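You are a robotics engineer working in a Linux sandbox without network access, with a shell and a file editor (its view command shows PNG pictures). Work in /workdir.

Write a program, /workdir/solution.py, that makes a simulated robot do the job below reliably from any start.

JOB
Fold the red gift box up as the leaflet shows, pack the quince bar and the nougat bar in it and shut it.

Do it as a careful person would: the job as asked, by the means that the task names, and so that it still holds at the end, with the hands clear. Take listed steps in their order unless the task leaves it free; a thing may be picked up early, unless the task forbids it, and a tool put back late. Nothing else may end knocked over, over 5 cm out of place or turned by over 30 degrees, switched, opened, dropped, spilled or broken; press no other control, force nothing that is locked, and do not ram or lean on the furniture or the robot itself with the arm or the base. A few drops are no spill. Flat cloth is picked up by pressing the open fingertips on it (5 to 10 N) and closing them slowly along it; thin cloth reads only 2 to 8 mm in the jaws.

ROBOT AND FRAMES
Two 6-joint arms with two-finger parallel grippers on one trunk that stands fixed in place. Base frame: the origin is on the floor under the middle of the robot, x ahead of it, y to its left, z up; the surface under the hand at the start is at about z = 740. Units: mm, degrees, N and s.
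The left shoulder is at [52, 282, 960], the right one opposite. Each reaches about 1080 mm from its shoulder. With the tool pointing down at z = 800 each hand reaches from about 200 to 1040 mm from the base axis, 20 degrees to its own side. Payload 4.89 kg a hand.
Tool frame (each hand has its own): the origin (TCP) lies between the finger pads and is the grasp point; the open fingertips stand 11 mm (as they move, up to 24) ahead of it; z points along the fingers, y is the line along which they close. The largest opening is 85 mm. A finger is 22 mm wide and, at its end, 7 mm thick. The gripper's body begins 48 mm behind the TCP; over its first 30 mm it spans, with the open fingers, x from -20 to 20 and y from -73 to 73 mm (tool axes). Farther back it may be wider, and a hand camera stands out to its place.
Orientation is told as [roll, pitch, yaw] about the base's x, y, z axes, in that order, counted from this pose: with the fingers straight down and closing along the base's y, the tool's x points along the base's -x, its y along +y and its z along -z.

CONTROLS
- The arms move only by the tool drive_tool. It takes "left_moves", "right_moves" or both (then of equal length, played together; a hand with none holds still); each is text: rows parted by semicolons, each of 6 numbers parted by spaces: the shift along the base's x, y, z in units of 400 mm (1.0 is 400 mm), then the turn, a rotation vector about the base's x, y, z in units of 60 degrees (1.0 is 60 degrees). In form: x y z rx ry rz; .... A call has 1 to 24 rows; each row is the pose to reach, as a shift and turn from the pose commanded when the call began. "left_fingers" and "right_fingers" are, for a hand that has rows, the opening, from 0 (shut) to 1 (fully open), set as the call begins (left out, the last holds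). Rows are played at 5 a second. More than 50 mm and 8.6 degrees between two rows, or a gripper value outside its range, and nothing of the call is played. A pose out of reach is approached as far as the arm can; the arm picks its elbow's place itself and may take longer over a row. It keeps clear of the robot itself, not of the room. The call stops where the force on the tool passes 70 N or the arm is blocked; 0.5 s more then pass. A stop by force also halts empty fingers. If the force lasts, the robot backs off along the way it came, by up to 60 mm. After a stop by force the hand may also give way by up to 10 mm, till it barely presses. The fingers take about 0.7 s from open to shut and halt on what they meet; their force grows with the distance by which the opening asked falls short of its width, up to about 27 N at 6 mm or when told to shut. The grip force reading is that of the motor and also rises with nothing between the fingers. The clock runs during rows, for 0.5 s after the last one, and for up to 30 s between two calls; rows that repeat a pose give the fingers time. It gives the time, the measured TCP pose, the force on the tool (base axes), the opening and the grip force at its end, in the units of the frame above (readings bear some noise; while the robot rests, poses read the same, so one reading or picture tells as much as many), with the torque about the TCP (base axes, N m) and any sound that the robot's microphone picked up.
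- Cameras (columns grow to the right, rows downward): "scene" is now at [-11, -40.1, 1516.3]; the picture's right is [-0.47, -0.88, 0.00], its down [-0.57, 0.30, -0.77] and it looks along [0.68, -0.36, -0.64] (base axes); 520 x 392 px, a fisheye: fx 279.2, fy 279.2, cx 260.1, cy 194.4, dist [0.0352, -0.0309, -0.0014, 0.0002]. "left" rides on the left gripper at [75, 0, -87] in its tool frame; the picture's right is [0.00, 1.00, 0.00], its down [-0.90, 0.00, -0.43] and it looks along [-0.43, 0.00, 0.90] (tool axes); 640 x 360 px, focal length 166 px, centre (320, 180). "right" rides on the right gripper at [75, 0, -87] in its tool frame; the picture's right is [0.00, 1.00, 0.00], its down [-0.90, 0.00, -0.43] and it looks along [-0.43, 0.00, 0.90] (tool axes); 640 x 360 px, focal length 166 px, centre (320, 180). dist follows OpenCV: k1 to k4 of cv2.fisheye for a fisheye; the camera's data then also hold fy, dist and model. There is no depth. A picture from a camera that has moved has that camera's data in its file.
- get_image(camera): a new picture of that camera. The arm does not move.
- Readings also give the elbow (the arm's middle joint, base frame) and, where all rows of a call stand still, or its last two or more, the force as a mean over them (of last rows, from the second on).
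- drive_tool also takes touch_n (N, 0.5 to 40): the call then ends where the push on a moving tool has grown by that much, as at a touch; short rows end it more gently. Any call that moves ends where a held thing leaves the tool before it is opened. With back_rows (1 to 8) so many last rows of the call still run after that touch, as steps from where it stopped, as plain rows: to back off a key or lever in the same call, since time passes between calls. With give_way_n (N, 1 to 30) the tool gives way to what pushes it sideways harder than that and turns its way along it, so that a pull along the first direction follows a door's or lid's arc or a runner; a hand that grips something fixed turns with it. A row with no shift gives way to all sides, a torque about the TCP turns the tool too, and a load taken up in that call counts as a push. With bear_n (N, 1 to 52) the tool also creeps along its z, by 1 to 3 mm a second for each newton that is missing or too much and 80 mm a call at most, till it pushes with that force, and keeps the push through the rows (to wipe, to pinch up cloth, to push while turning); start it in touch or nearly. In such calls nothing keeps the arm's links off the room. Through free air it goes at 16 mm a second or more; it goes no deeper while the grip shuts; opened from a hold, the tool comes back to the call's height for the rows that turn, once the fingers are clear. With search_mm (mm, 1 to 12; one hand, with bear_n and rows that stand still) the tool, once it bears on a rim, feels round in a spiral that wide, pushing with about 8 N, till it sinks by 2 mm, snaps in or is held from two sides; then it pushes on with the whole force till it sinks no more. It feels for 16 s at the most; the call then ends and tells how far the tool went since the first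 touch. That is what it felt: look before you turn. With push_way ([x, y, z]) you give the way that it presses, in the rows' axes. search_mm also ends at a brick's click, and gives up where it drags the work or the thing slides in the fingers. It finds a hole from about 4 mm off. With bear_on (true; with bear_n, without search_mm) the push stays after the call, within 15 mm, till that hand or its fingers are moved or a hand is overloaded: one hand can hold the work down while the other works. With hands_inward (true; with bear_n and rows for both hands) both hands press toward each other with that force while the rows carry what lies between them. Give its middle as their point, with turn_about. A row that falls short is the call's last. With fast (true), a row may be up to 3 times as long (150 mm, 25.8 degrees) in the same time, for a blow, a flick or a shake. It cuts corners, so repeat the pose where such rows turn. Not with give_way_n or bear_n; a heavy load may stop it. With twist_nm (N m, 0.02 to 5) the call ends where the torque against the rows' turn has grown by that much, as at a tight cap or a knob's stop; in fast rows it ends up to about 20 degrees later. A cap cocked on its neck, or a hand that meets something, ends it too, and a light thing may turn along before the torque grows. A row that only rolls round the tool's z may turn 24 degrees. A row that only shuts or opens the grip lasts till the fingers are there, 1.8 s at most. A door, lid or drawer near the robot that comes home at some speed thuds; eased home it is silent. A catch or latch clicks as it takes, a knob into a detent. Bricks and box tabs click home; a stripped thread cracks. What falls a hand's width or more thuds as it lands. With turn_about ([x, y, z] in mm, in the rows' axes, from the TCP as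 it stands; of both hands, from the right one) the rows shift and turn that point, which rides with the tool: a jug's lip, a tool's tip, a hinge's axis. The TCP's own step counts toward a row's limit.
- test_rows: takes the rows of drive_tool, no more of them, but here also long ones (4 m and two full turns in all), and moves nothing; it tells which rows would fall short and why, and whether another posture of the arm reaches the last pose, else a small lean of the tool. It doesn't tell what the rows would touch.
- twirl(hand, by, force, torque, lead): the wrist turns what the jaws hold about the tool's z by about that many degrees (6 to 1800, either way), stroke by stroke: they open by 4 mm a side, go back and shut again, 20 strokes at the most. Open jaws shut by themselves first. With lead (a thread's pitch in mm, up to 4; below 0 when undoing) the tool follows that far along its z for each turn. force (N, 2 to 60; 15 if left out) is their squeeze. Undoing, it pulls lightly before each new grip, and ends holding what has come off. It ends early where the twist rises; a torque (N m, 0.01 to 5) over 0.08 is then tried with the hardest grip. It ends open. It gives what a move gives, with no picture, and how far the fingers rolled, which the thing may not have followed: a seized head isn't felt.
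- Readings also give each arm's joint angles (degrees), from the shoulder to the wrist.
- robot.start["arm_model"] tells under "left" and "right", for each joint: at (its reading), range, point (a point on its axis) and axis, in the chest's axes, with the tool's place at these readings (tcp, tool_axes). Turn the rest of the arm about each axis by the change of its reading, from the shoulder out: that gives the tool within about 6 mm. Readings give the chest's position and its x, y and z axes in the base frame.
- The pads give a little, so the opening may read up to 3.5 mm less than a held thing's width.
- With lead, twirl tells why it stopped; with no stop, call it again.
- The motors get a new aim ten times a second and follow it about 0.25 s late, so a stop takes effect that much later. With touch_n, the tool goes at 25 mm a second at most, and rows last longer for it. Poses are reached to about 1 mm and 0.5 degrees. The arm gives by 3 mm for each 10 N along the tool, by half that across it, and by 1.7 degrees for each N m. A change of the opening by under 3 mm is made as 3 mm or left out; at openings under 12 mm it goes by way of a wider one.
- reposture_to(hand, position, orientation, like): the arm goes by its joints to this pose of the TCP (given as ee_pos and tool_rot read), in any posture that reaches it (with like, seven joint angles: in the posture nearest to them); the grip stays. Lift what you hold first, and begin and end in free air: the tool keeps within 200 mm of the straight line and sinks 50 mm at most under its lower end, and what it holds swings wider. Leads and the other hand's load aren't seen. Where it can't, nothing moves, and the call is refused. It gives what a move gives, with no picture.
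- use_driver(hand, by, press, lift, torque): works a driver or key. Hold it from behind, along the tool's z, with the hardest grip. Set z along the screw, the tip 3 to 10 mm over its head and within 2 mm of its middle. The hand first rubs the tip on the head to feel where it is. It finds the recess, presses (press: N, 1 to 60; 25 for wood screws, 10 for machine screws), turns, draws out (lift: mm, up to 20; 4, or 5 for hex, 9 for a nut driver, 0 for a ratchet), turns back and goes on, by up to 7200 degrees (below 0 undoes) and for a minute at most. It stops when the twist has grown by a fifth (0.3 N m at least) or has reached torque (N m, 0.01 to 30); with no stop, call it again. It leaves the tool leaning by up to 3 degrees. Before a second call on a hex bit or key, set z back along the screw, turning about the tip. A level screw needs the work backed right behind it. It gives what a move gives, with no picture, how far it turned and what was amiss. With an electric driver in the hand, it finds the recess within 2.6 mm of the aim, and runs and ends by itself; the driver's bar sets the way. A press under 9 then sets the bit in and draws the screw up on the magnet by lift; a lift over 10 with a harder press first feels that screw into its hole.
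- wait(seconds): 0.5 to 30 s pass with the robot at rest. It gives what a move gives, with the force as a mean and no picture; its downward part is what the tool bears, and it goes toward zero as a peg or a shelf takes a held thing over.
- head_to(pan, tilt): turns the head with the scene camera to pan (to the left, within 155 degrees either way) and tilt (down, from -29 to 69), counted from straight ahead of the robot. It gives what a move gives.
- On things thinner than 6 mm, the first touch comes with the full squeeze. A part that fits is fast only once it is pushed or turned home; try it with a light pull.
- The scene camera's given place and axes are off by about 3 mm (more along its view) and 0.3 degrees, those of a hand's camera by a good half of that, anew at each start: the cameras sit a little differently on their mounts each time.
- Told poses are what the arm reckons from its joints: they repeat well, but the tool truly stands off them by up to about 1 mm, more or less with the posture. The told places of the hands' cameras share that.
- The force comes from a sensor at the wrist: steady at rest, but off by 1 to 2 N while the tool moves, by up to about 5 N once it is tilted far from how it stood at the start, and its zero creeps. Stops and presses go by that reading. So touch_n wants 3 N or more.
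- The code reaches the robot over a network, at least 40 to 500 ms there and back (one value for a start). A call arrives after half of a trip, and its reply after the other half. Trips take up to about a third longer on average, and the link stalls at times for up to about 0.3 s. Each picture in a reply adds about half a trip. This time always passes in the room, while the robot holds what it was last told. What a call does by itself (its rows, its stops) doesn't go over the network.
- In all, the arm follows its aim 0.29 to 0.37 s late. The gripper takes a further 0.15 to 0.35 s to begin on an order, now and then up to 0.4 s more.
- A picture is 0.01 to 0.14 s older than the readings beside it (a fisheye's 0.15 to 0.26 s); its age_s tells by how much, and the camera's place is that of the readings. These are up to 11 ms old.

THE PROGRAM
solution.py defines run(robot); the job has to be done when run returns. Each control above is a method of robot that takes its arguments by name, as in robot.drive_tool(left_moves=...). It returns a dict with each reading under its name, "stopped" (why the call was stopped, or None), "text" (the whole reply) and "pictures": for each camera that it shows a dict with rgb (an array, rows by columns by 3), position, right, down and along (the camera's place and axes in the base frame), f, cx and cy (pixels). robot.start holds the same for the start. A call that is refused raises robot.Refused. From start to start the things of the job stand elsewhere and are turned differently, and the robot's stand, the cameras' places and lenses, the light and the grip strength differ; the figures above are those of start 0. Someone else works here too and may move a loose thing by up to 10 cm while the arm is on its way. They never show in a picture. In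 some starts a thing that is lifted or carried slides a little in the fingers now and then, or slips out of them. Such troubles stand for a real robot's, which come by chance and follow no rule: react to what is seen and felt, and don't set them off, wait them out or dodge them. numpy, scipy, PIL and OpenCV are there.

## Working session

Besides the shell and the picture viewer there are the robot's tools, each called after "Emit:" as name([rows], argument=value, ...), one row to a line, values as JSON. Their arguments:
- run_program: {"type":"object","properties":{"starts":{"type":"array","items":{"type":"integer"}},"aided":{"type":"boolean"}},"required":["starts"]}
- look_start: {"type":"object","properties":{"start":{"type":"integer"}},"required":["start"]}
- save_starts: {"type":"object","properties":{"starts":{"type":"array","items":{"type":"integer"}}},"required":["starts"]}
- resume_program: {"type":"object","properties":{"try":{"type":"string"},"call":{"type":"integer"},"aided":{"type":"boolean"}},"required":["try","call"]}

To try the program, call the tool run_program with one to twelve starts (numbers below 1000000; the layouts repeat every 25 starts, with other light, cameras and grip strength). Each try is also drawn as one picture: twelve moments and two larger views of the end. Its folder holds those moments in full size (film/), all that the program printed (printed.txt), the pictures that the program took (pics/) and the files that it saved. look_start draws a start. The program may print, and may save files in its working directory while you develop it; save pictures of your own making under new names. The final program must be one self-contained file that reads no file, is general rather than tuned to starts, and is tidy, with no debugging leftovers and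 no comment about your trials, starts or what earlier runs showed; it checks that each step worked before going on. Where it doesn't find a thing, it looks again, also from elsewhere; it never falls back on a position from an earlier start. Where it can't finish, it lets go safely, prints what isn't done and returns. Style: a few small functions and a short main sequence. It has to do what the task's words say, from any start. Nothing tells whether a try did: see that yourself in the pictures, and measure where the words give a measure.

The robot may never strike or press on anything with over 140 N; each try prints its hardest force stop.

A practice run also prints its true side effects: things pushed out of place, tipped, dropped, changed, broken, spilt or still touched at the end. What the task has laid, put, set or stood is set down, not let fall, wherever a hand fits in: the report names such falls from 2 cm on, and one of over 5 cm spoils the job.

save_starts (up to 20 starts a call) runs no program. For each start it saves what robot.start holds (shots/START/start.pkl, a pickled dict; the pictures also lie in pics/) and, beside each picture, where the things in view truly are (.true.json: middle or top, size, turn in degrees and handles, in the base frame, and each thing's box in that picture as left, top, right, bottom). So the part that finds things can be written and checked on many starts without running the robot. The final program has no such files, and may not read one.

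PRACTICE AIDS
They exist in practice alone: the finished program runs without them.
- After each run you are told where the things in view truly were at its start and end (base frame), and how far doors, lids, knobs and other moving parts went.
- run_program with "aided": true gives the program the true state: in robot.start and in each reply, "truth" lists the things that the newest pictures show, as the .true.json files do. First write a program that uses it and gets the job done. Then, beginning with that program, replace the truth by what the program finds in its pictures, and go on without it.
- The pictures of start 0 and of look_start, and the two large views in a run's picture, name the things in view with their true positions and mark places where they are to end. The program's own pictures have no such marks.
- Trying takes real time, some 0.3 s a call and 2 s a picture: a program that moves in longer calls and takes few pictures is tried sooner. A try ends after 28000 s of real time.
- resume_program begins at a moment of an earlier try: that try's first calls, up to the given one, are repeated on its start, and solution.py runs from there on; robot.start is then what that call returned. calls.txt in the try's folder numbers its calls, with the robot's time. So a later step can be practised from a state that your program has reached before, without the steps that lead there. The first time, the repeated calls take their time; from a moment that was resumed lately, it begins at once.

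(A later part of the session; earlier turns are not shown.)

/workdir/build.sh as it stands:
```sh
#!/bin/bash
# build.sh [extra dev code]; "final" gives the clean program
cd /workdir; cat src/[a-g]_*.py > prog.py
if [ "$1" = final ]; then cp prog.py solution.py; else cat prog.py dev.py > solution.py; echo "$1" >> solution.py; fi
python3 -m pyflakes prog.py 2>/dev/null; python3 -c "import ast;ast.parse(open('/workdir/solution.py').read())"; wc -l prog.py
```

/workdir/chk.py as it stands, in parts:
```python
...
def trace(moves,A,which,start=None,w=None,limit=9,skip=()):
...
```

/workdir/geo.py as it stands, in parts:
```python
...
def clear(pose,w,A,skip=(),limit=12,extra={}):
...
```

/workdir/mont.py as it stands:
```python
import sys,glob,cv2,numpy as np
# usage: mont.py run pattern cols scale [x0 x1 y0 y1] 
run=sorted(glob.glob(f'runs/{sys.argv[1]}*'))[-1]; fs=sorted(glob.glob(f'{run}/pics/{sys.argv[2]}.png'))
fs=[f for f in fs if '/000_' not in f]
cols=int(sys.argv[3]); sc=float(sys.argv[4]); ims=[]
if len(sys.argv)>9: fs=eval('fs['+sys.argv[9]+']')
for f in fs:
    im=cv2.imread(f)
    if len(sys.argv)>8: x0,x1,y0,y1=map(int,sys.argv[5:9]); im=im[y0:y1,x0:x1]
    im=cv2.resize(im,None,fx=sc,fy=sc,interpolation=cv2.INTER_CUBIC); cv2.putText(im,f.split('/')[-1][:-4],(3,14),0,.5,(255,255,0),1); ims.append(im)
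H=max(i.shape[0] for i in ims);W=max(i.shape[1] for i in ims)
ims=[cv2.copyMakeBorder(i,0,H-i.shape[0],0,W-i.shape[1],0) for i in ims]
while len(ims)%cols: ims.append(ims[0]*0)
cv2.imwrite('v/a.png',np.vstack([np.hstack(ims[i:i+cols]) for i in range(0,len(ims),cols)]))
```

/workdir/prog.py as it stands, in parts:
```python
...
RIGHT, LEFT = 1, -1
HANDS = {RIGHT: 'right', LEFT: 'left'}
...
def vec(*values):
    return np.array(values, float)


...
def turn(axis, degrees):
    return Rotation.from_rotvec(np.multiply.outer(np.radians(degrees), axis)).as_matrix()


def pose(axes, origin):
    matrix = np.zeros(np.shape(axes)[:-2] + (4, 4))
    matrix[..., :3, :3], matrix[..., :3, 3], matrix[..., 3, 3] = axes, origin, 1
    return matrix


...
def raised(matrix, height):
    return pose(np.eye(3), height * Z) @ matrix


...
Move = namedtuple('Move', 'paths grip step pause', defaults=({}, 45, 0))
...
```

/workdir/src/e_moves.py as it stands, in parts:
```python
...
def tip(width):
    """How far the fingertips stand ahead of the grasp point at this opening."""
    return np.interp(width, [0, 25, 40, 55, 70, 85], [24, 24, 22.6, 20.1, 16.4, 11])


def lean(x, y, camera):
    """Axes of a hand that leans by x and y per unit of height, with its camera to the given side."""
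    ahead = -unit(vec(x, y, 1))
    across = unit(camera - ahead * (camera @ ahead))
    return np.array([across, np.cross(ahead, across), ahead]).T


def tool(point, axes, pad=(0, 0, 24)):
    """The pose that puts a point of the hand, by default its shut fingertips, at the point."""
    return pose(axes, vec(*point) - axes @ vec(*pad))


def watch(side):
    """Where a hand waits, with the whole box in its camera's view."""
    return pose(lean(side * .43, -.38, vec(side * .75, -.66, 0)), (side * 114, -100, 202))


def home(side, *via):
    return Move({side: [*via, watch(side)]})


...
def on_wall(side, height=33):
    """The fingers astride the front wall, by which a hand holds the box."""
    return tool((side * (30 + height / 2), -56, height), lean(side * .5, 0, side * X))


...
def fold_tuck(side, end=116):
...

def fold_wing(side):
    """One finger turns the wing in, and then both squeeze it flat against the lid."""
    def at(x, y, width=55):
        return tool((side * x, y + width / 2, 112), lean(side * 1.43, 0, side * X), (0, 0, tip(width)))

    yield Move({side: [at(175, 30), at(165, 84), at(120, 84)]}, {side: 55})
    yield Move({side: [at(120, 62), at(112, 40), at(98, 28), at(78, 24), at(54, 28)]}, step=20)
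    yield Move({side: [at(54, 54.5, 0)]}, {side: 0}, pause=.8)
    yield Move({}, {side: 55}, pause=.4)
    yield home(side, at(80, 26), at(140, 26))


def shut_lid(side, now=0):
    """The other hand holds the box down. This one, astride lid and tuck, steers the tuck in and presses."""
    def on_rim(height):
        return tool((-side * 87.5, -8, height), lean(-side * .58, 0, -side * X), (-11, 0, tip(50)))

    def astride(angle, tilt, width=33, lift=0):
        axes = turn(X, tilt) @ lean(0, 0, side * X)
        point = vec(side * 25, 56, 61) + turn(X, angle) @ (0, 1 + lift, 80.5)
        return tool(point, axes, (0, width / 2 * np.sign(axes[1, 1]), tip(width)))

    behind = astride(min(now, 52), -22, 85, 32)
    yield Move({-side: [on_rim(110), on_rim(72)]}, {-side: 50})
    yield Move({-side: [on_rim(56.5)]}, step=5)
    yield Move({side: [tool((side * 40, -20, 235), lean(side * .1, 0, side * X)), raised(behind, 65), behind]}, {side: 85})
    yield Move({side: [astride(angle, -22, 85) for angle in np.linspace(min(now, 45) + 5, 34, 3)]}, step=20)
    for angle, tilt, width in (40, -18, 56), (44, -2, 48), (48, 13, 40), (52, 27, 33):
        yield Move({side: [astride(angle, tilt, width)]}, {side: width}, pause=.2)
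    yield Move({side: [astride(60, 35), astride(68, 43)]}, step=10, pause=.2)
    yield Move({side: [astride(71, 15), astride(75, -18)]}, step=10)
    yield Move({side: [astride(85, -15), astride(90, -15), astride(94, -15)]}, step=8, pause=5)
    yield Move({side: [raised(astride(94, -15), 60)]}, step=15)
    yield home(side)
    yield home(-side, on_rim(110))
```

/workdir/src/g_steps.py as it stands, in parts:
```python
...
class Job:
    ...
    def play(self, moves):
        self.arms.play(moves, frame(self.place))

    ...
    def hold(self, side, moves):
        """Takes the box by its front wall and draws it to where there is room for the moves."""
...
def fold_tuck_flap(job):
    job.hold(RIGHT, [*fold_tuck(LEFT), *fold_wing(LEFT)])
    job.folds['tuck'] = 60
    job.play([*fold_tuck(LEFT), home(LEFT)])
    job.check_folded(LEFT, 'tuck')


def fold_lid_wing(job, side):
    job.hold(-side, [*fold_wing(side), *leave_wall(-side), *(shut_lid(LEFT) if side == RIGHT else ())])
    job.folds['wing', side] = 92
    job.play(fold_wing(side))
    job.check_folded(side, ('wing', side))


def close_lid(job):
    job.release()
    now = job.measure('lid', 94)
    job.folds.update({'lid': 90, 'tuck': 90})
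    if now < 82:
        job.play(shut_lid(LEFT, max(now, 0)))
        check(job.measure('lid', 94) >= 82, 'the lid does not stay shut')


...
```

Emit:
resume_program(try="runs/031_start0", call=322, aided=true)

```text
start 0: the program ran to its end; ended at 680 s after 51 calls; force stops 0; side effects: none; picture: runs/032_start0/film.png
truly, at the start (base frame, mm): red gift box middle [759.0, 97.0, 741.0], turned -157.0 degrees; quince bar middle [460.0, -170.0, 757.0], turned -148.0 degrees; red gift box inside top [761.0, 94.0, 742.0], turned -157.0 degrees; nougat bar middle [501.0, -243.0, 756.0], turned -155.0 degrees; red gift box right front ear middle [622.0, 130.0, 741.0], turned to -0.0 degrees (shut 90.0, open 0.0); red gift box front wall middle [725.0, 176.0, 741.0], turned to 0.0 degrees (shut 90.0, open 0.0); sweets board middle [480.0, -206.0, 744.0], turned -151.0 degrees; red gift box right outer wall middle [648.0, 50.0, 741.0], turned to -0.0 degrees (shut 90.0, open 0.0); red gift box right wall top middle [619.0, 37.0, 741.0], turned to 0.0 degrees (shut 90.0, open 0.0); red gift box right inner wall middle [589.0, 24.0, 741.0], turned to 0.0 degrees (shut 90.0, open 0.0); red gift box left front ear middle [830.0, 220.0, 741.0], turned to -0.0 degrees (shut 90.0, open 0.0); red gift box right lid wing middle [731.0, -102.0, 741.0], turned to 0.0 degrees (shut 90.0, open 0.0); red gift box left outer wall middle [870.0, 145.0, 741.0], turned to -0.0 degrees (shut 90.0, open 0.0); red gift box right back ear middle [689.0, -25.0, 741.0], turned to 0.0 degrees (shut 90.0, open 0.0); red gift box back wall middle [793.0, 18.0, 741.0], turned to -0.0 degrees (shut 90.0, open 0.0); red gift box left wall top middle [900.0, 158.0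, 741.0], turned to 0.0 degrees (shut 90.0, open 0.0)
truly, at the end (base frame, mm): red gift box middle [647.0, 152.0, 741.0], turned -78.0 degrees; quince bar middle [640.0, 177.0, 751.0], turned -167.0 degrees; red gift box inside top [651.0, 153.0, 742.0], turned -78.0 degrees; nougat bar middle [655.0, 121.0, 750.0], turned -167.0 degrees; red gift box left lid wing middle [641.0, 236.0, 843.0], turned to 87.9 degrees (shut 90.0, open 0.0); red gift box tuck flap middle [634.0, 149.0, 887.0], turned to 94.1 degrees (shut 90.0, open 0.0); red gift box right lid wing middle [676.0, 74.0, 843.0], turned to 89.9 degrees (shut 90.0, open 0.0); red gift box lid middle [679.0, 159.0, 851.0], turned to 25.2 degrees (shut 90.0, open 0.0); red gift box left wall top middle [628.0, 239.0, 801.0], turned to 91.3 degrees (shut 90.0, open 0.0); red gift box right wall top middle [666.0, 65.0, 801.0], turned to 89.7 degrees (shut 90.0, open 0.0); red gift box left inner wall middle [629.0, 236.0, 771.0], turned to 88.6 degrees (shut 90.0, open 0.0); red gift box left outer wall middle [628.0, 241.0, 771.0], turned to 89.6 degrees (shut 90.0, open 0.0); red gift box right outer wall middle [666.0, 63.0, 771.0], turned to 89.6 degrees (shut 90.0, open 0.0); red gift box right inner wall middle [665.0, 68.0, 772.0], turned to 90.3 degrees (shut 90.0, open 0.0); red gift box front wall middle [592.0, 140.0, 771.0], turned to 89.9 degrees (shut 90.0, open 0.0); red gift box back wall middle [702.0, 164.0, 771.0], turned to 89.8 degrees (shut 90.0, open 0.0)
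truly, parts that move: red gift box right front ear turns from 90 (shut) to 0 (open) degrees: -0 at the start, -6.4 to 165.6 on the way, 89.5 at the end; red gift box front wall turns from 90 (shut) to 0 (open) degrees: 0 at the start, -5.5 to 143.6 on the way, 89.9 at the end; red gift box right outer wall turns from 90 (shut) to 0 (open) degrees: -0 at the start, -0 to 90.5 on the way, 89.6 at the end; red gift box right wall top turns from 90 (shut) to 0 (open) degrees: 0 at the start, 0 to 103 on the way, 89.7 at the end; red gift box right inner wall turns from 90 (shut) to 0 (open) degrees: 0 at the start, 0 to 107 on the way, 90.3 at the end; red gift box left front ear turns from 90 (shut) to 0 (open) degrees: -0 at the start, -6.4 to 164.8 on the way, 89.5 at the end; red gift box right lid wing turns from 90 (shut) to 0 (open) degrees: 0 at the start, 0 to 172 on the way, 89.9 at the end; red gift box left outer wall turns from 90 (shut) to 0 (open) degrees: -0 at the start, -0 to 90.4 on the way, 89.6 at the end
```

```bash
cd /workdir && tail -n +6 runs/032_start0/log.txt | cut -c1-150; python3 mont.py 032 '*right' 4 0.6 0 640 0 360 '3:11'
```

```text
   . t637 L [ 1. -1.  2.] 84.8 R [ 0. -2.  2.] 50.4 bw=89
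   F [-1.2 -1.2 -0.4] bw=89 fw=90 lfe=90 llw=87 low=90 lwt=91 riw=90 rlw=90 row=90 rwt=90 tf=59
   . t640 L [ 1. -1.  3.] 84.8 R [-2. -2. 15.] 50.9 bw=90
   F [-1.2 -1.2 -0.4] bw=90 liw=89
   >> 643.2 stopped in row 10 (right hand): the held thing left the tool; the commanded pose is now the measured one
   . t643 L [-1.  0. -0.] 84.8 R [-0. -3.  2.] 48.4 
   . t645 L [-2.  1.  0.] 85.2 R [ 0. -4. 11.] 48.8 bw=89 lbe=90 l=-6 tf=78
   F [-4.3 -3.  -1.4] bw=89 lbe=90 l=-6 tf=78
   . t647 L [ 0.  1. -1.] 85.2 R [ 1. -3. 10.] 48.8 bw=91 l=29 tf=60
   F [-4.3 -3.  -1.4] bw=91 lfe=90 l=29 tf=60
   . t650 L [ 4.  1. 14.] 66.0 R [-0. -2.  2.] 51.1 low=90 l=10 tf=90
   F [ -5.1 -24.   -0.4] low=90 l=10 tf=90
   . t652 L [1. 0. 2.] 47.5 R [ 0. -1.  2.] 51.1 l=8 tf=127
   F [ -5.  -44.   -0.4] l=8 tf=127
   . t654 L [ 0. -1.  1.] 36.8 R [ 0. -1.  2.] 51.1 bw=90 l=12 tf=141
   F [ -5.2 -50.   -0.4] bw=90 l=12 tf=141
   . t656 L [ 1. -0.  3.] 33.1 R [ 0. -2.  1.] 51.1 bw=91 l=20 tf=152
   F [ -5.2 -50.   -0.4] bw=91 l=20 tf=152
   . t659 L [ 1. -1.  7.] 33.6 R [ 0. -1.  2.] 51.1 llw=88 l=45 tf=145
   F [ -5.8 -39.   -0.4] llw=88 l=45 tf=145
   . t662 L [11. -0. 32.] 38.9 R [ 0. -1.  1.] 51.1 l=19 tf=161
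   F [ -5.2 -49.   -0.4] liw=89 l=19 tf=163
   . t667 L [-2. -2. 19.] 87.1 R [ 0. -2.  1.] 51.1 bw=88 liw=89 l=49 tf=146
   . t670 L [-2. -1. 19.] 87.1 R [ 0. -1.  2.] 51.1 
   F [ -6.2 -49.   -0.4] bw=88 l=49 tf=146
   >> 671.5 stopped in row 4 (left hand): the held thing left the tool; the commanded pose is now the measured one
   . t672 L [-2.  1. -1.] 32.9 R [ 0. -1.  1.] 51.1 bw=90 l=16 tf=145
   . t672 L [-2.  0. -1.] 32.9 R [ 0. -2.  1.] 51.1 bw=89 tf=144
   F [ -6.  -67.   -0.4] bw=89 l=16 tf=144
   . t676 L [ 1. -1.  2.] 32.9 R [ 0. -2.  1.] 51.1 bw=90 l=25 tf=94
   F [-23.9 -66.3   9.6] bw=90 l=25 tf=94
   . t679 L [ 1. -1.  2.] 32.9 R [1. 0. 1.] 51.1 
   F [-23.9 -66.3   9.6] 
```

View /workdir/v/a.png

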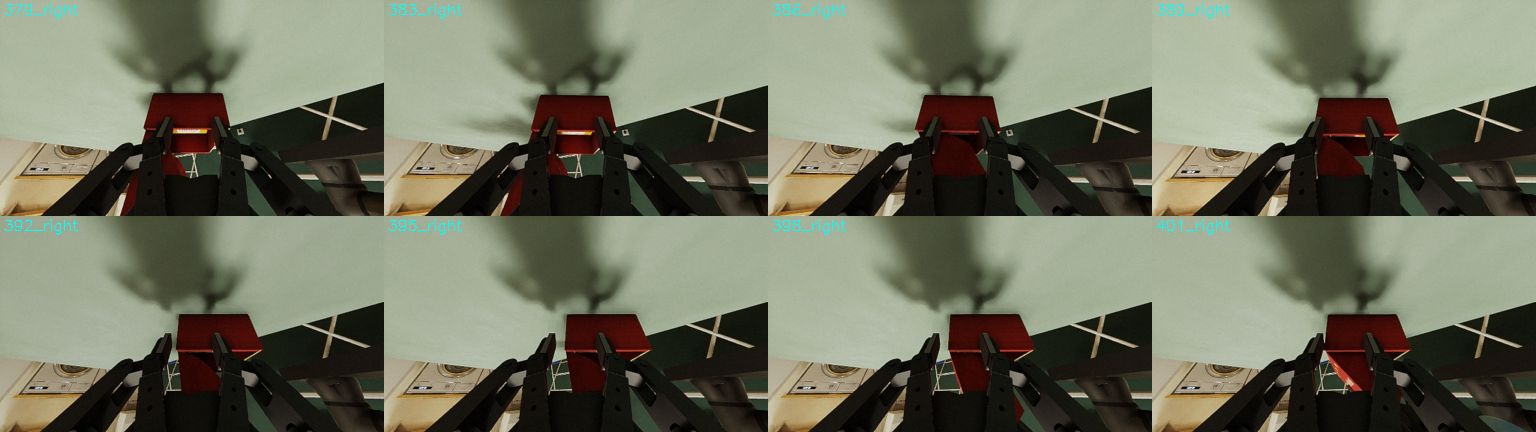

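```bash
cd /workdir && python3 - <<'EOF'
p='src/e_moves.py'; s=open(p).read()
a=s.index('def shut_lid')
s=s[:a]+'''def shut_lid(now=0):
    """The right hand pushes the lid down; the left stops the box from sliding, then steers the tuck in."""
    def on_lid(angle, gap=0):
        axes, lid = lean(.5, .35, X), turn(X, angle)
        corner = np.abs(lid[:, 1] @ axes) @ (11, 7, 0)
        return tool(vec(22, 56, 61) + lid @ (0, 1 + corner + gap, 88), axes)

    def in_front(y, z):
        return tool((0, y, z), lean(0, -1.19, -Y), (-11, 0, tip(50)))

    behind = on_lid(now, 18)
    yield Move({RIGHT: [raised(behind, 235 - behind[2, 3]), behind]}, {RIGHT: 0, LEFT: 50})
    yield Move({LEFT: [in_front(-100, 90), in_front(-72, 50)]})
    yield Move({LEFT: [in_front(-57, 50)]}, step=5)
    yield Move({RIGHT: [on_lid(angle) for angle in np.linspace(now, 55, 8)]}, step=15)
    yield Move({LEFT: [in_front(-82, 62), in_front(-82, 102), in_front(-62, 102)]}, step=20)
    yield Move({LEFT: [in_front(-38, 94)]}, step=6)
    yield Move({RIGHT: [on_lid(62), on_lid(69)], LEFT: [in_front(-41, 89), in_front(-45, 85)]}, step=5, pause=.2)
    yield Move({LEFT: [in_front(-110, 115)]}, step=15)
    yield Move({RIGHT: [on_lid(angle) for angle in (76, 83, 90, 94)]}, step=6, pause=5)
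    yield Move({RIGHT: [on_lid(90, 50)]}, step=15)
    yield Move({s: [watch(s)] for s in HANDS})

'''
s=s.replace('''def fold_wing(side):''','''def flatten_tuck(side):
    """One finger presses the half-folded tuck down, and then both squeeze it flat against the lid."""
    def at(y, z, width=55):
        return tool((side * 25, y + width / 2, z), lean(side * .2, 0, side * X), (0, 0, tip(width)))

    yield Move({side: [pose(np.eye(3), side * 90 * X) @ at(28, 240), at(28, 240), at(28, 212)]}, {side: 55})
    yield Move({side: [at(24, 172), at(28, 152), at(32, 138)]}, step=12)
    yield Move({side: [at(54.5, 138, 0)]}, {side: 0}, pause=.8)
    yield Move({}, {side: 55}, pause=.4)
    yield home(side, at(26, 160), at(24, 215))


def fold_wing(side):''')
open(p,'w').write(s)
p='src/g_steps.py'; s=open(p).read()
s=s.replace('''    job.hold(RIGHT, [*fold_tuck(LEFT), *fold_wing(LEFT)])
    job.folds['tuck'] = 60
    job.play([*fold_tuck(LEFT), home(LEFT)])
''','''    job.hold(RIGHT, [*fold_tuck(LEFT), *flatten_tuck(LEFT), *fold_wing(LEFT)])
    job.folds['tuck'] = 92
    job.play([*fold_tuck(LEFT), *flatten_tuck(LEFT)])
''')
s=s.replace("(shut_lid(LEFT) if side == RIGHT else ())","(shut_lid() if side == RIGHT else ())").replace("shut_lid(LEFT, max(now, 0))","shut_lid(now)")
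s=s.replace("    job.folds.update({'lid': 90, 'tuck': 90})\n","    job.folds['lid'] = 90\n")
open(p,'w').write(s)
EOF
./build.sh; cat chk.py; cat > q7.py <<'EOF'
from chk import *
A={'bw':89,'fw':90,**{k+n:90 for k in('be','fe','ow','wt','iw') for n in 'RL'}}
T=lambda t,l=0,w=0:{**A,'tuck':t,'lid':l,'wR':w,'wL':w}
trace([*list(fold_tuck(-1))[-2:],*flatten_tuck(-1)],[T(59)]*3+[T(140),T(172),T(150),T(92)],[2,6],{1:on_wall(1)},limit=10)
trace(fold_wing(-1),T(94),[0,4],{1:on_wall(1)},limit=10)
trace(shut_lid(),[T(92,0,90)]*3+[T(92,55,90)]*2+[T(122,55,90),T(118,69,90),T(100,69,90)]+[T(90,90,90)]*3,range(11),{},limit=10)
EOF
python3 q7.py 2>&1 | cut -c1-150 | tail -60; grep '^#1[1-4]' runs/031_start0/log.txt
```

```text
1215 prog.py
# offline clearance of moves against the panels
import geo,sys,numpy as np
exec(''.join(open('src/'+f).read() for f in('a_base.py','b_arms.py','c_vision.py','d_room.py','e_moves.py')))
np.set_printoptions(precision=1,suppress=True,linewidth=200)
B=frame((640,120,-110)); Bi=np.linalg.inv(B)
def trace(moves,A,which,start=None,w=None,limit=9,skip=()):
    cur={s:B@watch(s) for s in HANDS}; cur.update({s:B@p for s,p in (start or {}).items()}); W={1:85,-1:85}; W.update(w or {})
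    for i,m in enumerate(moves):
        W.update(m.grip); rows=rows_through(cur,{s:[B@p for p in path] for s,path in m.paths.items()},20)
        cur={s:rows[s][-1] for s in HANDS}
        if i not in which: continue
        a=A[which.index(i)] if isinstance(A,list) else A
        for s in m.paths:
            out=[]
            for k,T in enumerate(rows[s]):
                T=Bi@T; r=geo.clear((T[:3,3]+740*Z,T[:3,:3]),W[s],a,skip,limit)
                if r: out.append('%d/%d %s'%(k+1,len(rows[s]),r))
            print('  move',i,HANDS[s],' | '.join(out[:3]+out[3:][-2:]))
if __name__=='__main__':
    print([round(float(geo.tip(w)),1) for w in(0,25,40,55,70,85)])
    E=pose(np.eye(3),(0,-60,0))
    print('raise'); trace(raise_back(E),[{},{},{'bw':55},{'bw':55},{'bw':55}],[0,1,7,9,10])
    print('crease'); trace(crease_back(55,151),[{'bw':55}]*2+[{'bw':88}]*3,[0,2,4,5,6])
    print('front'); trace(crease_front(0,140),[{'bw':88}]*2+[{'bw':88,'fw':88}]*2,[0,2,5,6])
    A={'bw':88,'fw':88}
    for s,n in((1,'R'),(-1,'L')):
        print('take',s); trace([*take_wall(s),*leave_wall(s)],A,[0,3])
        m=[*fold_ear(s,1,152),*fold_ear(s,-1,145),*right_back(s),*lock_side(s)]
        A1={**A,'be'+n:88}; A2={**A1,'fe'+n:88}; A3={**A2,'ow'+n:90,'wt'+n:90,'iw'+n:90}
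        print('ears',s); trace(m,[A,A1,A1,A2,A2,A2,A2,A3],[0,2,3,5,6,8,9,18],{-s:on_wall(-s)})
    A={'bw':88,'fw':88,**{k+n:90 for k in('be','fe','ow','wt','iw') for n in 'RL'}}
    print('tuck'); trace([*fold_tuck(-1),*fold_wing(-1)],[A,{**A,'tuck':60},{**A,'tuck':60},{**A,'tuck':60,'wL':93}],[0,5,6,10])
    print('wingR'); trace(fold_wing(1),[{**A,'tuck':60},{**A,'tuck':60,'wR':93}],[0,4])
    print('lid'); trace(shut_lid(),{**A,'tuck':60,'wL':93,'wR':93},[0,2],limit=15)
    for bar in BARS: print('bar'); trace(put_bar(1,bar),A,[0,1,3],w={1:bar.width})
  move 2 left 
  move 6 left 1/13 tuck:f- 1 | 2/13 tuck:f- 0 | 3/13 tuck:f- 1 | 8/13 tuck:f+ 6
  move 0 left 
  move 4 left 1/14 wL:k+ 1 | 2/14 wL:k+ 3 | 6/14 wL:f+ 7 | 7/14 wL:f+ 1
  move 0 right 
  move 1 left 
  move 2 left 1/1 fw:f- 1
  move 3 right 8/8 lid:f+ 1, tuck:f+ 9
  move 4 left 
  move 5 left 2/2 tuck:f+ 4
  move 6 right 2/2 lid:f- 1, tuck:f+ 9
  move 6 left 1/2 lid:f- 8, tuck:f+ 1 | 2/2 fw:f+ 8, tuck:f+ 3
  move 7 left 
  move 8 right 2/4 lid:f- 10 | 3/4 lid:f- 1 | 4/4 lid:f- 1
  move 9 right 
  move 10 right 
  move 10 left 
#11 fold the tuck flap call 277
#12 fold the left wing call 297
#13 fold the right wing call 303
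#14 shut the lid call 322
#14 shut the lid call 352
```

```bash
cd /workdir && ./build.sh "
VERBOSE=True
run=run_from('031_start0',10)
"
```

```text
1215 prog.py
```

Emit:
resume_program(try="runs/031_start0", call=277, aided=true)

```text
start 0: the program ran to its end; ended at 833 s after 161 calls; force stops 0; side effects: none; picture: runs/033_start0/film.png
truly, at the start (base frame, mm): red gift box middle [759.0, 97.0, 741.0], turned -157.0 degrees; quince bar middle [460.0, -170.0, 757.0], turned -148.0 degrees; red gift box inside top [761.0, 94.0, 742.0], turned -157.0 degrees; nougat bar middle [501.0, -243.0, 756.0], turned -155.0 degrees; red gift box right front ear middle [622.0, 130.0, 741.0], turned to -0.0 degrees (shut 90.0, open 0.0); red gift box front wall middle [725.0, 176.0, 741.0], turned to 0.0 degrees (shut 90.0, open 0.0); sweets board middle [480.0, -206.0, 744.0], turned -151.0 degrees; red gift box right outer wall middle [648.0, 50.0, 741.0], turned to -0.0 degrees (shut 90.0, open 0.0); red gift box right wall top middle [619.0, 37.0, 741.0], turned to 0.0 degrees (shut 90.0, open 0.0); red gift box right inner wall middle [589.0, 24.0, 741.0], turned to 0.0 degrees (shut 90.0, open 0.0); red gift box left front ear middle [830.0, 220.0, 741.0], turned to -0.0 degrees (shut 90.0, open 0.0); red gift box right lid wing middle [731.0, -102.0, 741.0], turned to 0.0 degrees (shut 90.0, open 0.0); red gift box left outer wall middle [870.0, 145.0, 741.0], turned to -0.0 degrees (shut 90.0, open 0.0); red gift box right back ear middle [689.0, -25.0, 741.0], turned to 0.0 degrees (shut 90.0, open 0.0); red gift box back wall middle [793.0, 18.0, 741.0], turned to -0.0 degrees (shut 90.0, open 0.0); red gift box left wall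 top middle [900.0, 158.0, 741.0], turned to 0.0 degrees (shut 90.0, open 0.0)
truly, at the end (base frame, mm): quince bar middle [758.0, 151.0, 751.0], turned 169.0 degrees; red gift box left wall top middle [767.0, 212.0, 801.0], turned to 91.2 degrees (shut 90.0, open 0.0); red gift box right wall top middle [734.0, 37.0, 801.0], turned to 89.6 degrees (shut 90.0, open 0.0); red gift box left lid wing middle [761.0, 207.0, 792.0], turned to 88.5 degrees (shut 90.0, open 0.0); red gift box right lid wing middle [730.0, 45.0, 792.0], turned to 91.1 degrees (shut 90.0, open 0.0); red gift box tuck flap middle [698.0, 135.0, 798.0], turned to 100.4 degrees (shut 90.0, open 0.0); red gift box left outer wall middle [768.0, 214.0, 771.0], turned to 89.6 degrees (shut 90.0, open 0.0); red gift box lid middle [752.0, 124.0, 813.0], turned to 76.0 degrees (shut 90.0, open 0.0); red gift box right outer wall middle [733.0, 35.0, 771.0], turned to 89.6 degrees (shut 90.0, open 0.0); red gift box front wall middle [695.0, 135.0, 771.0], turned to 89.3 degrees (shut 90.0, open 0.0); sweets board middle [480.0, -206.0, 744.0], turned -151.0 degrees
truly, parts that move: red gift box right front ear turns from 90 (shut) to 0 (open) degrees: -0 at the start, -6.4 to 165.6 on the way, 89.5 at the end; red gift box front wall turns from 90 (shut) to 0 (open) degrees: 0 at the start, -5.5 to 143.6 on the way, 89.3 at the end; red gift box right outer wall turns from 90 (shut) to 0 (open) degrees: -0 at the start, -0 to 90.5 on the way, 89.6 at the end; red gift box right wall top turns from 90 (shut) to 0 (open) degrees: 0 at the start, 0 to 103 on the way, 89.6 at the end; red gift box right inner wall turns from 90 (shut) to 0 (open) degrees: 0 at the start, 0 to 107 on the way,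 90.3 at the end; red gift box left front ear turns from 90 (shut) to 0 (open) degrees: -0 at the start, -6.4 to 164.8 on the way, 89.5 at the end; red gift box right lid wing turns from 90 (shut) to 0 (open) degrees: 0 at the start, 0 to 172 on the way, 91.1 at the end; red gift box left outer wall turns from 90 (shut) to 0 (open) degrees: -0 at the start, -0 to 90.4 on the way, 89.6 at the end
Trying to shut the lid: the lid does not stay shut.
Trying to shut the lid: the lid does not stay shut.
Trying to shut the lid: the lid does not stay shut.
Trying to shut the lid: the lid does not stay shut.
Trying to shut the lid: the lid does not stay shut.
```

```bash
cd /workdir && grep -v '^   \. .*[0-9] $' runs/033_start0/log.txt | cut -c1-130 | sed -E 's/ +/ /g' | tail -n +6
```

```text
 t550 at [738. 155. -97.] moved 3 q0.26 err [-1.5 1.4 -0.4] bw=91 fw=90 liw=89 low=90 lwt=91 riw=90 row=90 rwt=90
 . t562 L [-3. 1. 4.] 1.9 R [ 0. -2. 1.] 1.9 bw=90
 . t566 L [-4. -0. 6.] 1.9 R [ 1. -1. 1.] 1.9 bw=89 tf=116
 . t569 L [-3. 1. 5.] 1.9 R [ 0. -1. 1.] 1.9 bw=90 tf=62
 . t570 L [-3. 0. 4.] 24.8 R [ 1. -2. 1.] 1.9 tf=60
 . t580 L [-1. 0. 2.] 55.2 R [ 1. -3. 4.] 1.9 bw=89 tf=144
 . t582 L [-1. -0. 3.] 6.5 R [ 1. -2. 4.] 1.9 tf=172
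 . t584 L [-0. -0. 2.] 55.6 R [ 0. -2. 4.] 1.9 tf=135
 . t586 L [ 1. -1. 2.] 55.6 R [ 1. -3. 4.] 1.9 tf=92
 measure share tuck 0.04
#12 fold the left wing call 24
 plan_bench [736.4 154.1 -96.6] 68
 . t593 L [-1. 2. 2.] 55.6 R [ 0. -1. 4.] 1.9 bw=90 llw=141
 . t595 L [-1. 1. 2.] 6.8 R [-0. -2. 4.] 1.9 bw=89 llw=172
 . t597 L [-2. 0. 2.] 54.8 R [-0. -2. 4.] 1.9 llw=136
 . t600 L [ 1. -0. 2.] 54.8 R [ 1. -1. 4.] 1.9 llw=91
 measure share ('wing', -1) 0.0
#13 fold the right wing call 30
 t606 at [736. 154. -97.] moved 0 q0.42 err [1.1 0.6 0.4] bw=89 fw=90 liw=89 llw=91 low=90 lwt=91 riw=90 row=90 rwt=90 tf=92
 . t611 L [-1. 0. 2.] 44.9 R [2. 0. 1.] 84.8 llw=101
 . t613 L [-1. 0. 2.] 1.9 R [ 1. -1. 1.] 84.8 llw=91
 plan_bench [ 711.5 128.9 -106.6] 28
 t618 at [ 712. 129. -106.] moved 1 q0.25 err [1. 0.8 0.7] bw=89 fw=90 liw=89 llw=91 low=90 lwt=91 rbe=90 riw=90 row=90 rwt=90 
 . t623 L [-0. -0. 1.] 1.9 R [ 1. -2. 2.] 54.8 rbe=90
 . t626 L [-1. 1. 2.] 1.9 R [ 0. -3. 2.] 55.2 rlw=138
 . t627 L [-2. 2. 0.] 1.9 R [ 2. -5. 2.] 6.5 llw=90 rlw=172
 . t629 L [0. 0. 1.] 1.9 R [ 1. -2. 2.] 55.2 rlw=135
 . t632 L [-0. 0. 1.] 1.9 R [1. 1. 1.] 55.2 bw=90 rlw=91
 measure share ('wing', 1) 0.0
#14 shut the lid call 49
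 . t634 L [-1. 0. 1.] 44.9 R [1. 0. 1.] 55.2 llw=86 l=-3
 . t636 L [ 1. -1. 1.] 44.9 R [1. 0. 1.] 55.2 llw=85 rbe=90
 t638 at [ 715. 130. -107.] moved 4 q0.43 err [-0.2 1.7 -0.5] bw=90 fw=90 liw=89 llw=85 low=90 lwt=91 riw=90 rlw=91 row=90 rwt=
 measure ('lid', -2)
 . t649 L [ 0. -1. 4.] 49.9 R [ 1. -2. 3.] 0.0 bw=91 fw=91 llw=88 l=52
 . t653 L [-0. -1. 5.] 49.9 R [ 0. -2. 3.] 0.0 tf=124
 . t655 L [ 0. -2. 3.] 49.9 R [ 1. -4. 4.] 0.0 l=67 tf=129
 . t656 L [ 1. -2. 4.] 49.9 R [ 0. -2. 2.] 0.0 tf=105
 . t661 L [ 2. -2. 4.] 49.9 R [ 1. -2. 5.] 0.0 fw=89 l=91 tf=93
 . t666 L [ 2. -2. 4.] 49.9 R [ 0. -2. 1.] 0.0 l=71 tf=103
 t670 at [ 713. 129. -109.] moved 4 q0.33 err [0.5 1.7 0.4] bw=91 fw=89 liw=89 llw=88 low=90 lwt=91 l=71 rlw=91 row=90 rwt=90 tf
 measure ('lid', 72)
TROUBLE Trouble('the lid does not stay shut') call 71
#14 shut the lid call 73
 t677 at [ 714. 129. -109.] moved 0 q0.37 err None fw=89 llw=88 low=90 lwt=91 l=71 rlw=91 row=90 rwt=90 tf=103
 measure ('lid', 72)
 . t686 L [-0. -1. 4.] 49.9 R [-1. -2. 2.] 0.0 fw=90
 . t692 L [ 0. -1. 5.] 49.9 R [-0. -2. 1.] 0.0 l=72
 . t694 L [ 1. -2. 5.] 49.9 R [ 0. -2. 2.] 0.0 l=74 tf=102
 . t701 L [ 1. -2. 4.] 49.9 R [-1. -3. 5.] 0.0 fw=89 l=91 tf=92
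 . t705 L [ 2. -2. 4.] 49.9 R [ 0. -2. 1.] 0.0 l=76 tf=100
 t709 at [ 728. 127. -104.] moved 19 q0.35 err None fw=89 llw=88 low=90 lwt=91 l=76 rlw=91 row=90 rwt=90 tf=100
 measure ('lid', 78)
TROUBLE Trouble('the lid does not stay shut') call 93
#14 shut the lid call 95
 t716 at [ 728. 127. -105.] moved 0 q0.39 err None 
 measure ('lid', 78)
 . t725 L [ 0. -1. 4.] 49.9 R [-0. -3. 2.] 0.0 fw=90 tf=101
 . t731 L [ 0. -1. 5.] 49.9 R [-1. -2. 1.] 0.0 l=77 tf=100
 . t733 L [ 1. -2. 4.] 49.9 R [-0. -2. 2.] 0.0 l=78
 . t740 L [ 2. -2. 4.] 49.9 R [-1. -3. 5.] 0.0 fw=89 l=91 tf=92
 . t744 L [ 2. -2. 4.] 49.9 R [-0. -2. 1.] 0.0 l=76 tf=101
 t748 at [ 735. 124. -105.] moved 8 q0.35 err None fw=89 llw=88 low=90 lwt=91 l=76 rlw=91 row=90 rwt=90 tf=101
 measure ('lid', 78)
TROUBLE Trouble('the lid does not stay shut') call 115
#14 shut the lid call 117
 t755 at [ 735. 125. -105.] moved 0 q0.38 err None 
 measure ('lid', 78)
 . t764 L [ 0. -1. 5.] 49.9 R [-0. -2. 2.] 0.0 fw=90
 . t766 L [ 1. -1. 4.] 49.9 R [-0. -2. 1.] 0.0 tf=100
 . t770 L [-0. -1. 5.] 49.9 R [-0. -2. 2.] 0.0 l=77
 . t772 L [ 1. -2. 5.] 49.9 R [-0. -2. 2.] 0.0 l=78 tf=99
 . t779 L [ 1. -2. 4.] 49.9 R [ 0. -2. 4.] 0.0 fw=89 l=91 tf=93
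 . t784 L [ 2. -2. 4.] 49.9 R [-0. -2. 1.] 0.0 l=76 tf=100
 t787 at [ 743. 124. -103.] moved 9 q0.34 err None fw=89 llw=88 low=90 lwt=91 l=76 rlw=91 row=90 rwt=90 tf=100
 measure ('lid', 78)
TROUBLE Trouble('the lid does not stay shut') call 137
#14 shut the lid call 139
 t794 at [ 742. 124. -103.] moved 1 q0.38 err None 
 measure ('lid', 78)
 . t803 L [-0. -1. 5.] 49.9 R [-1. -2. 2.] 0.0 fw=90 tf=101
 . t809 L [ 1. -1. 5.] 49.9 R [-0. -3. 1.] 0.0 l=77 tf=100
 . t811 L [ 1. -2. 4.] 49.9 R [-0. -2. 2.] 0.0 l=78
 . t818 L [ 2. -2. 5.] 49.9 R [-0. -4. 5.] 0.0 fw=89 l=91 tf=93
 . t823 L [ 2. -2. 4.] 49.9 R [-0. -2. 1.] 0.0 l=76 tf=100
 t827 at [ 752. 124. -101.] moved 11 q0.35 err None 
 measure ('lid', 78)
TROUBLE Trouble('the lid does not stay shut') call 159
```

```bash
cd /workdir && python3 - <<'EOF'
p='src/e_moves.py'; s=open(p).read()
a=s.index('def flatten_tuck'); b=s.index('def fold_wing')
s=s[:a]+s[b:]
a=s.index('def shut_lid')
s=s[:a]+'''def shut_lid(now=0):
    """The right hand pushes the lid down; the left stops the box from sliding, then steers the tuck in.

    The tuck is bent no further than it has to be, since its spring against the front wall keeps the lid shut.
    """
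    def on_lid(angle, gap=0):
        return touching(vec(22, 56, 61) + turn(X, angle) @ (0, 1 + gap, 88), turn(X, angle) @ Y, lean(.5, .35, X))

    def on_tuck(lid, angle, radius=36):
        point = vec(0, 56, 61) + turn(X, lid) @ (109.5 * Z) + turn(X, lid + angle) @ (0, 1, radius)
        return touching(point, turn(X, lid + angle) @ Y, lean(0, -1.19, -Y), 50)

    def in_front(y, z):
        return touching(vec(0, y, z), -Y, lean(0, -1.19, -Y), 50)

    behind = on_lid(now, 18)
    yield Move({RIGHT: [raised(behind, 235 - behind[2, 3]), behind]}, {RIGHT: 0, LEFT: 50})
    yield Move({LEFT: [in_front(-110, 75), in_front(-72, 40)]})
    yield Move({LEFT: [in_front(-57, 40)]}, step=5)
    yield Move({RIGHT: [on_lid(angle) for angle in np.linspace(now, 57, 8)]}, step=15)
    yield Move({LEFT: [in_front(-105, 60), in_front(-105, 132), on_tuck(55, 45)]}, step=20)
    yield Move({LEFT: [on_tuck(55, angle) for angle in (60, 75, 90, 102, 112)]}, step=10)
    yield Move({RIGHT: [on_lid(63), on_lid(69)], LEFT: [on_tuck(61, 112, 28), on_tuck(67, 110, 19)]}, step=6)
    yield Move({LEFT: [in_front(-110, 110)]}, step=20)
    yield Move({RIGHT: [on_lid(angle) for angle in (76, 83, 90, 95)]}, step=6, pause=8)
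    yield Move({RIGHT: [on_lid(90, 50)]}, step=10)
    yield Move({s: [watch(s)] for s in HANDS})

'''
s=s.replace('''def watch(side):''','''def touching(point, normal, axes, width=0):
    """The pose in which the foremost corner of the fingertips touches a face near the point."""
    return tool(point + normal * (np.abs(normal @ axes) @ (11, 7 + width / 2, 0)), axes, (0, 0, tip(width)))


def watch(side):''')
open(p,'w').write(s)
p='src/g_steps.py'; s=open(p).read()
s=s.replace('''    job.hold(RIGHT, [*fold_tuck(LEFT), *flatten_tuck(LEFT), *fold_wing(LEFT)])
    job.folds['tuck'] = 92
    job.play([*fold_tuck(LEFT), *flatten_tuck(LEFT)])
''','''    job.hold(RIGHT, [*fold_tuck(LEFT), *fold_wing(LEFT)])
    job.folds['tuck'] = 60
    job.play([*fold_tuck(LEFT), home(LEFT)])
''')
s=s.replace("    job.folds['lid'] = 90\n","    job.folds.update({'lid': 90, 'tuck': 90})\n")
open(p,'w').write(s)
EOF
cat > q7.py <<'EOF'
from chk import *
A={'bw':89,'fw':90,**{k+n:90 for k in('be','fe','ow','wt','iw') for n in 'RL'}}
T=lambda t,l=0,w=0:{**A,'tuck':t,'lid':l,'wR':w,'wL':w}
trace(shut_lid(),[T(59,0,90)]*3+[T(59,55,90)]*2+[T(112,55,90),T(110,67,90),T(100,69,90)],range(8),{},limit=12)
m=list(shut_lid()); print(geo.clear((m[2].paths[-1][0][:3,3]+740*Z,m[2].paths[-1][0][:3,:3]),50,T(59,55,90),(),30))
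EOF
python3 q7.py 2>&1 | cut -c1-150 | tail -60; grep '^#14' runs/031_start{26,33}/log.txt | head -7;  ./build.sh "
VERBOSE=True
run=run_from('031_start0',13)
"
```

```text
  move 0 right 6/15 tuck:f- 2 | 7/15 tuck:f+ 1 | 8/15 tuck:f+ 9
  move 1 left 
  move 2 left 1/1 fw:f- 2
  move 3 right 7/8 lid:f+ 9 | 8/8 lid:f- 0, tuck:f+ 8
  move 4 left 10/10 tuck:f+ 10
  move 5 left 3/5 tuck:f+ 12 | 4/5 tuck:f+ 7 | 5/5 tuck:f+ 3
  move 6 right 1/2 lid:f+ 6 | 2/2 lid:f- 1, tuck:f+ 8
  move 6 left 1/2 lid:f- 8, tuck:f+ 1 | 2/2 lid:f- 11, tuck:f+ 3
  move 7 left 
fw:f- 2, tuck:k- 20
runs/031_start26/log.txt:#14 shut the lid call 354
runs/031_start26/log.txt:#14 shut the lid call 383
runs/031_start26/log.txt:#14 shut the lid call 410
runs/031_start26/log.txt:#14 shut the lid call 436
runs/031_start26/log.txt:#14 shut the lid call 462
runs/031_start33/log.txt:#14 shut the lid call 312
runs/031_start33/log.txt:#14 shut the lid call 341
1213 prog.py
```

Emit:
resume_program(try="runs/031_start0", call=322, aided=true)

```text
start 0: the program ran to its end; ended at 647 s after 17 calls; force stops 0; side effects: none; picture: runs/034_start0/film.png
truly, at the start (base frame, mm): red gift box middle [759.0, 97.0, 741.0], turned -157.0 degrees; quince bar middle [460.0, -170.0, 757.0], turned -148.0 degrees; red gift box inside top [761.0, 94.0, 742.0], turned -157.0 degrees; nougat bar middle [501.0, -243.0, 756.0], turned -155.0 degrees; red gift box right front ear middle [622.0, 130.0, 741.0], turned to -0.0 degrees (shut 90.0, open 0.0); red gift box front wall middle [725.0, 176.0, 741.0], turned to 0.0 degrees (shut 90.0, open 0.0); sweets board middle [480.0, -206.0, 744.0], turned -151.0 degrees; red gift box right outer wall middle [648.0, 50.0, 741.0], turned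 to -0.0 degrees (shut 90.0, open 0.0); red gift box right wall top middle [619.0, 37.0, 741.0], turned to 0.0 degrees (shut 90.0, open 0.0); red gift box right inner wall middle [589.0, 24.0, 741.0], turned to 0.0 degrees (shut 90.0, open 0.0); red gift box left front ear middle [830.0, 220.0, 741.0], turned to -0.0 degrees (shut 90.0, open 0.0); red gift box right lid wing middle [731.0, -102.0, 741.0], turned to 0.0 degrees (shut 90.0, open 0.0); red gift box left outer wall middle [870.0, 145.0, 741.0], turned to -0.0 degrees (shut 90.0, open 0.0); red gift box right back ear middle [689.0, -25.0, 741.0], turned to 0.0 degrees (shut 90.0, open 0.0); red gift box back wall middle [793.0, 18.0, 741.0], turned to -0.0 degrees (shut 90.0, open 0.0); red gift box left wall top middle [900.0, 158.0, 741.0], turned to 0.0 degrees (shut 90.0, open 0.0)
truly, at the end (base frame, mm): red gift box middle [722.0, 145.0, 741.0], turned -81.0 degrees; quince bar middle [720.0, 170.0, 751.0], turned -172.0 degrees; red gift box inside top [726.0, 145.0, 742.0], turned -81.0 degrees; nougat bar middle [729.0, 112.0, 750.0], turned -173.0 degrees; red gift box left lid wing middle [745.0, 233.0, 858.0], turned to 86.6 degrees (shut 90.0, open 0.0); red gift box left wall top middle [709.0, 232.0, 801.0], turned to 91.3 degrees (shut 90.0, open 0.0); red gift box left inner wall middle [709.0, 230.0, 771.0], turned to 88.7 degrees (shut 90.0, open 0.0); red gift box left outer wall middle [709.0, 235.0, 771.0], turned to 89.6 degrees (shut 90.0, open 0.0); red gift box tuck flap middle [760.0, 150.0, 925.0], turned to 59.7 degrees (shut 90.0, open 0.0); red gift box front wall middle [667.0, 136.0, 771.0], turned to 89.9 degrees (shut 90.0, open 0.0); red gift box right lid wing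 middle [771.0, 69.0, 858.0], turned to 89.9 degrees (shut 90.0, open 0.0); red gift box right wall top middle [736.0, 57.0, 801.0], turned to 89.8 degrees (shut 90.0, open 0.0); red gift box lid middle [780.0, 154.0, 856.0], turned to -1.4 degrees (shut 90.0, open 0.0); red gift box right outer wall middle [736.0, 55.0, 771.0], turned to 89.6 degrees (shut 90.0, open 0.0); red gift box right inner wall middle [736.0, 59.0, 772.0], turned to 90.3 degrees (shut 90.0, open 0.0); red gift box back wall middle [778.0, 153.0, 771.0], turned to 89.4 degrees (shut 90.0, open 0.0)
truly, parts that move: red gift box right front ear turns from 90 (shut) to 0 (open) degrees: -0 at the start, -0 to -0 on the way, -0 at the end; red gift box front wall turns from 90 (shut) to 0 (open) degrees: 0 at the start, 0 to 89.9 on the way, 89.9 at the end; red gift box right outer wall turns from 90 (shut) to 0 (open) degrees: -0 at the start, -0 to 89.6 on the way, 89.6 at the end; red gift box right wall top turns from 90 (shut) to 0 (open) degrees: 0 at the start, 0 to 89.8 on the way, 89.8 at the end; red gift box right inner wall turns from 90 (shut) to 0 (open) degrees: 0 at the start, 0 to 90.3 on the way, 90.3 at the end; red gift box left front ear turns from 90 (shut) to 0 (open) degrees: -0 at the start, -0 to -0 on the way, -0 at the end; red gift box right lid wing turns from 90 (shut) to 0 (open) degrees: 0 at the start, 0 to 90 on the way, 89.9 at the end; red gift box left outer wall turns from 90 (shut) to 0 (open) degrees: -0 at the start, -0 to 89.6 on the way, 89.6 at the end
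Trying to shut the lid: a pose was out of reach.
```

```bash
cd /workdir && grep -v '^   \. .*[0-9] $' runs/034_start0/log.txt | cut -c1-130 | sed -E 's/ +/ /g' | tail -n +3 | head -24
```

```text
 . t631 L [ 1. -1. 2.] 44.9 R [ 1. -0. 1.] 55.2 bw=89
 t632 at [714. 131. -88.] moved 4 q0.36 err [1.4 1.2 0.4] bw=89 fw=90 liw=89 llw=87 low=90 lwt=91 riw=90 rlw=90 row=90 rwt=90 tf=
 measure ('lid', -2)
 >> 637.2 right hand out of reach, approached as far as the arm can: row 6 (row 6: joint 3 at its end (1 is at the shoulder); sh
 . t637 L [ 1. -1. 2.] 49.9 R [-1. -2. 1.] 0.0 tf=60
TROUBLE Trouble('a pose was out of reach') call 7
 >> 640.5 right hand out of reach, approached as far as the arm can: row 1 (row 1: joint 3 at its end (1 is at the shoulder); sh
#14 shut the lid call 9
 t643 at [723. 145. -81.] moved 25 q0.33 err [-0.1 1.1 -0.3] bw=89 fw=90 liw=89 llw=87 low=90 lwt=91 riw=90 rlw=90 row=90 rwt=90
 t646 at [723. 145. -82.] moved 1 q0.33 err [-0.1 1.1 -0.6] 
 measure ('lid', 88)
```

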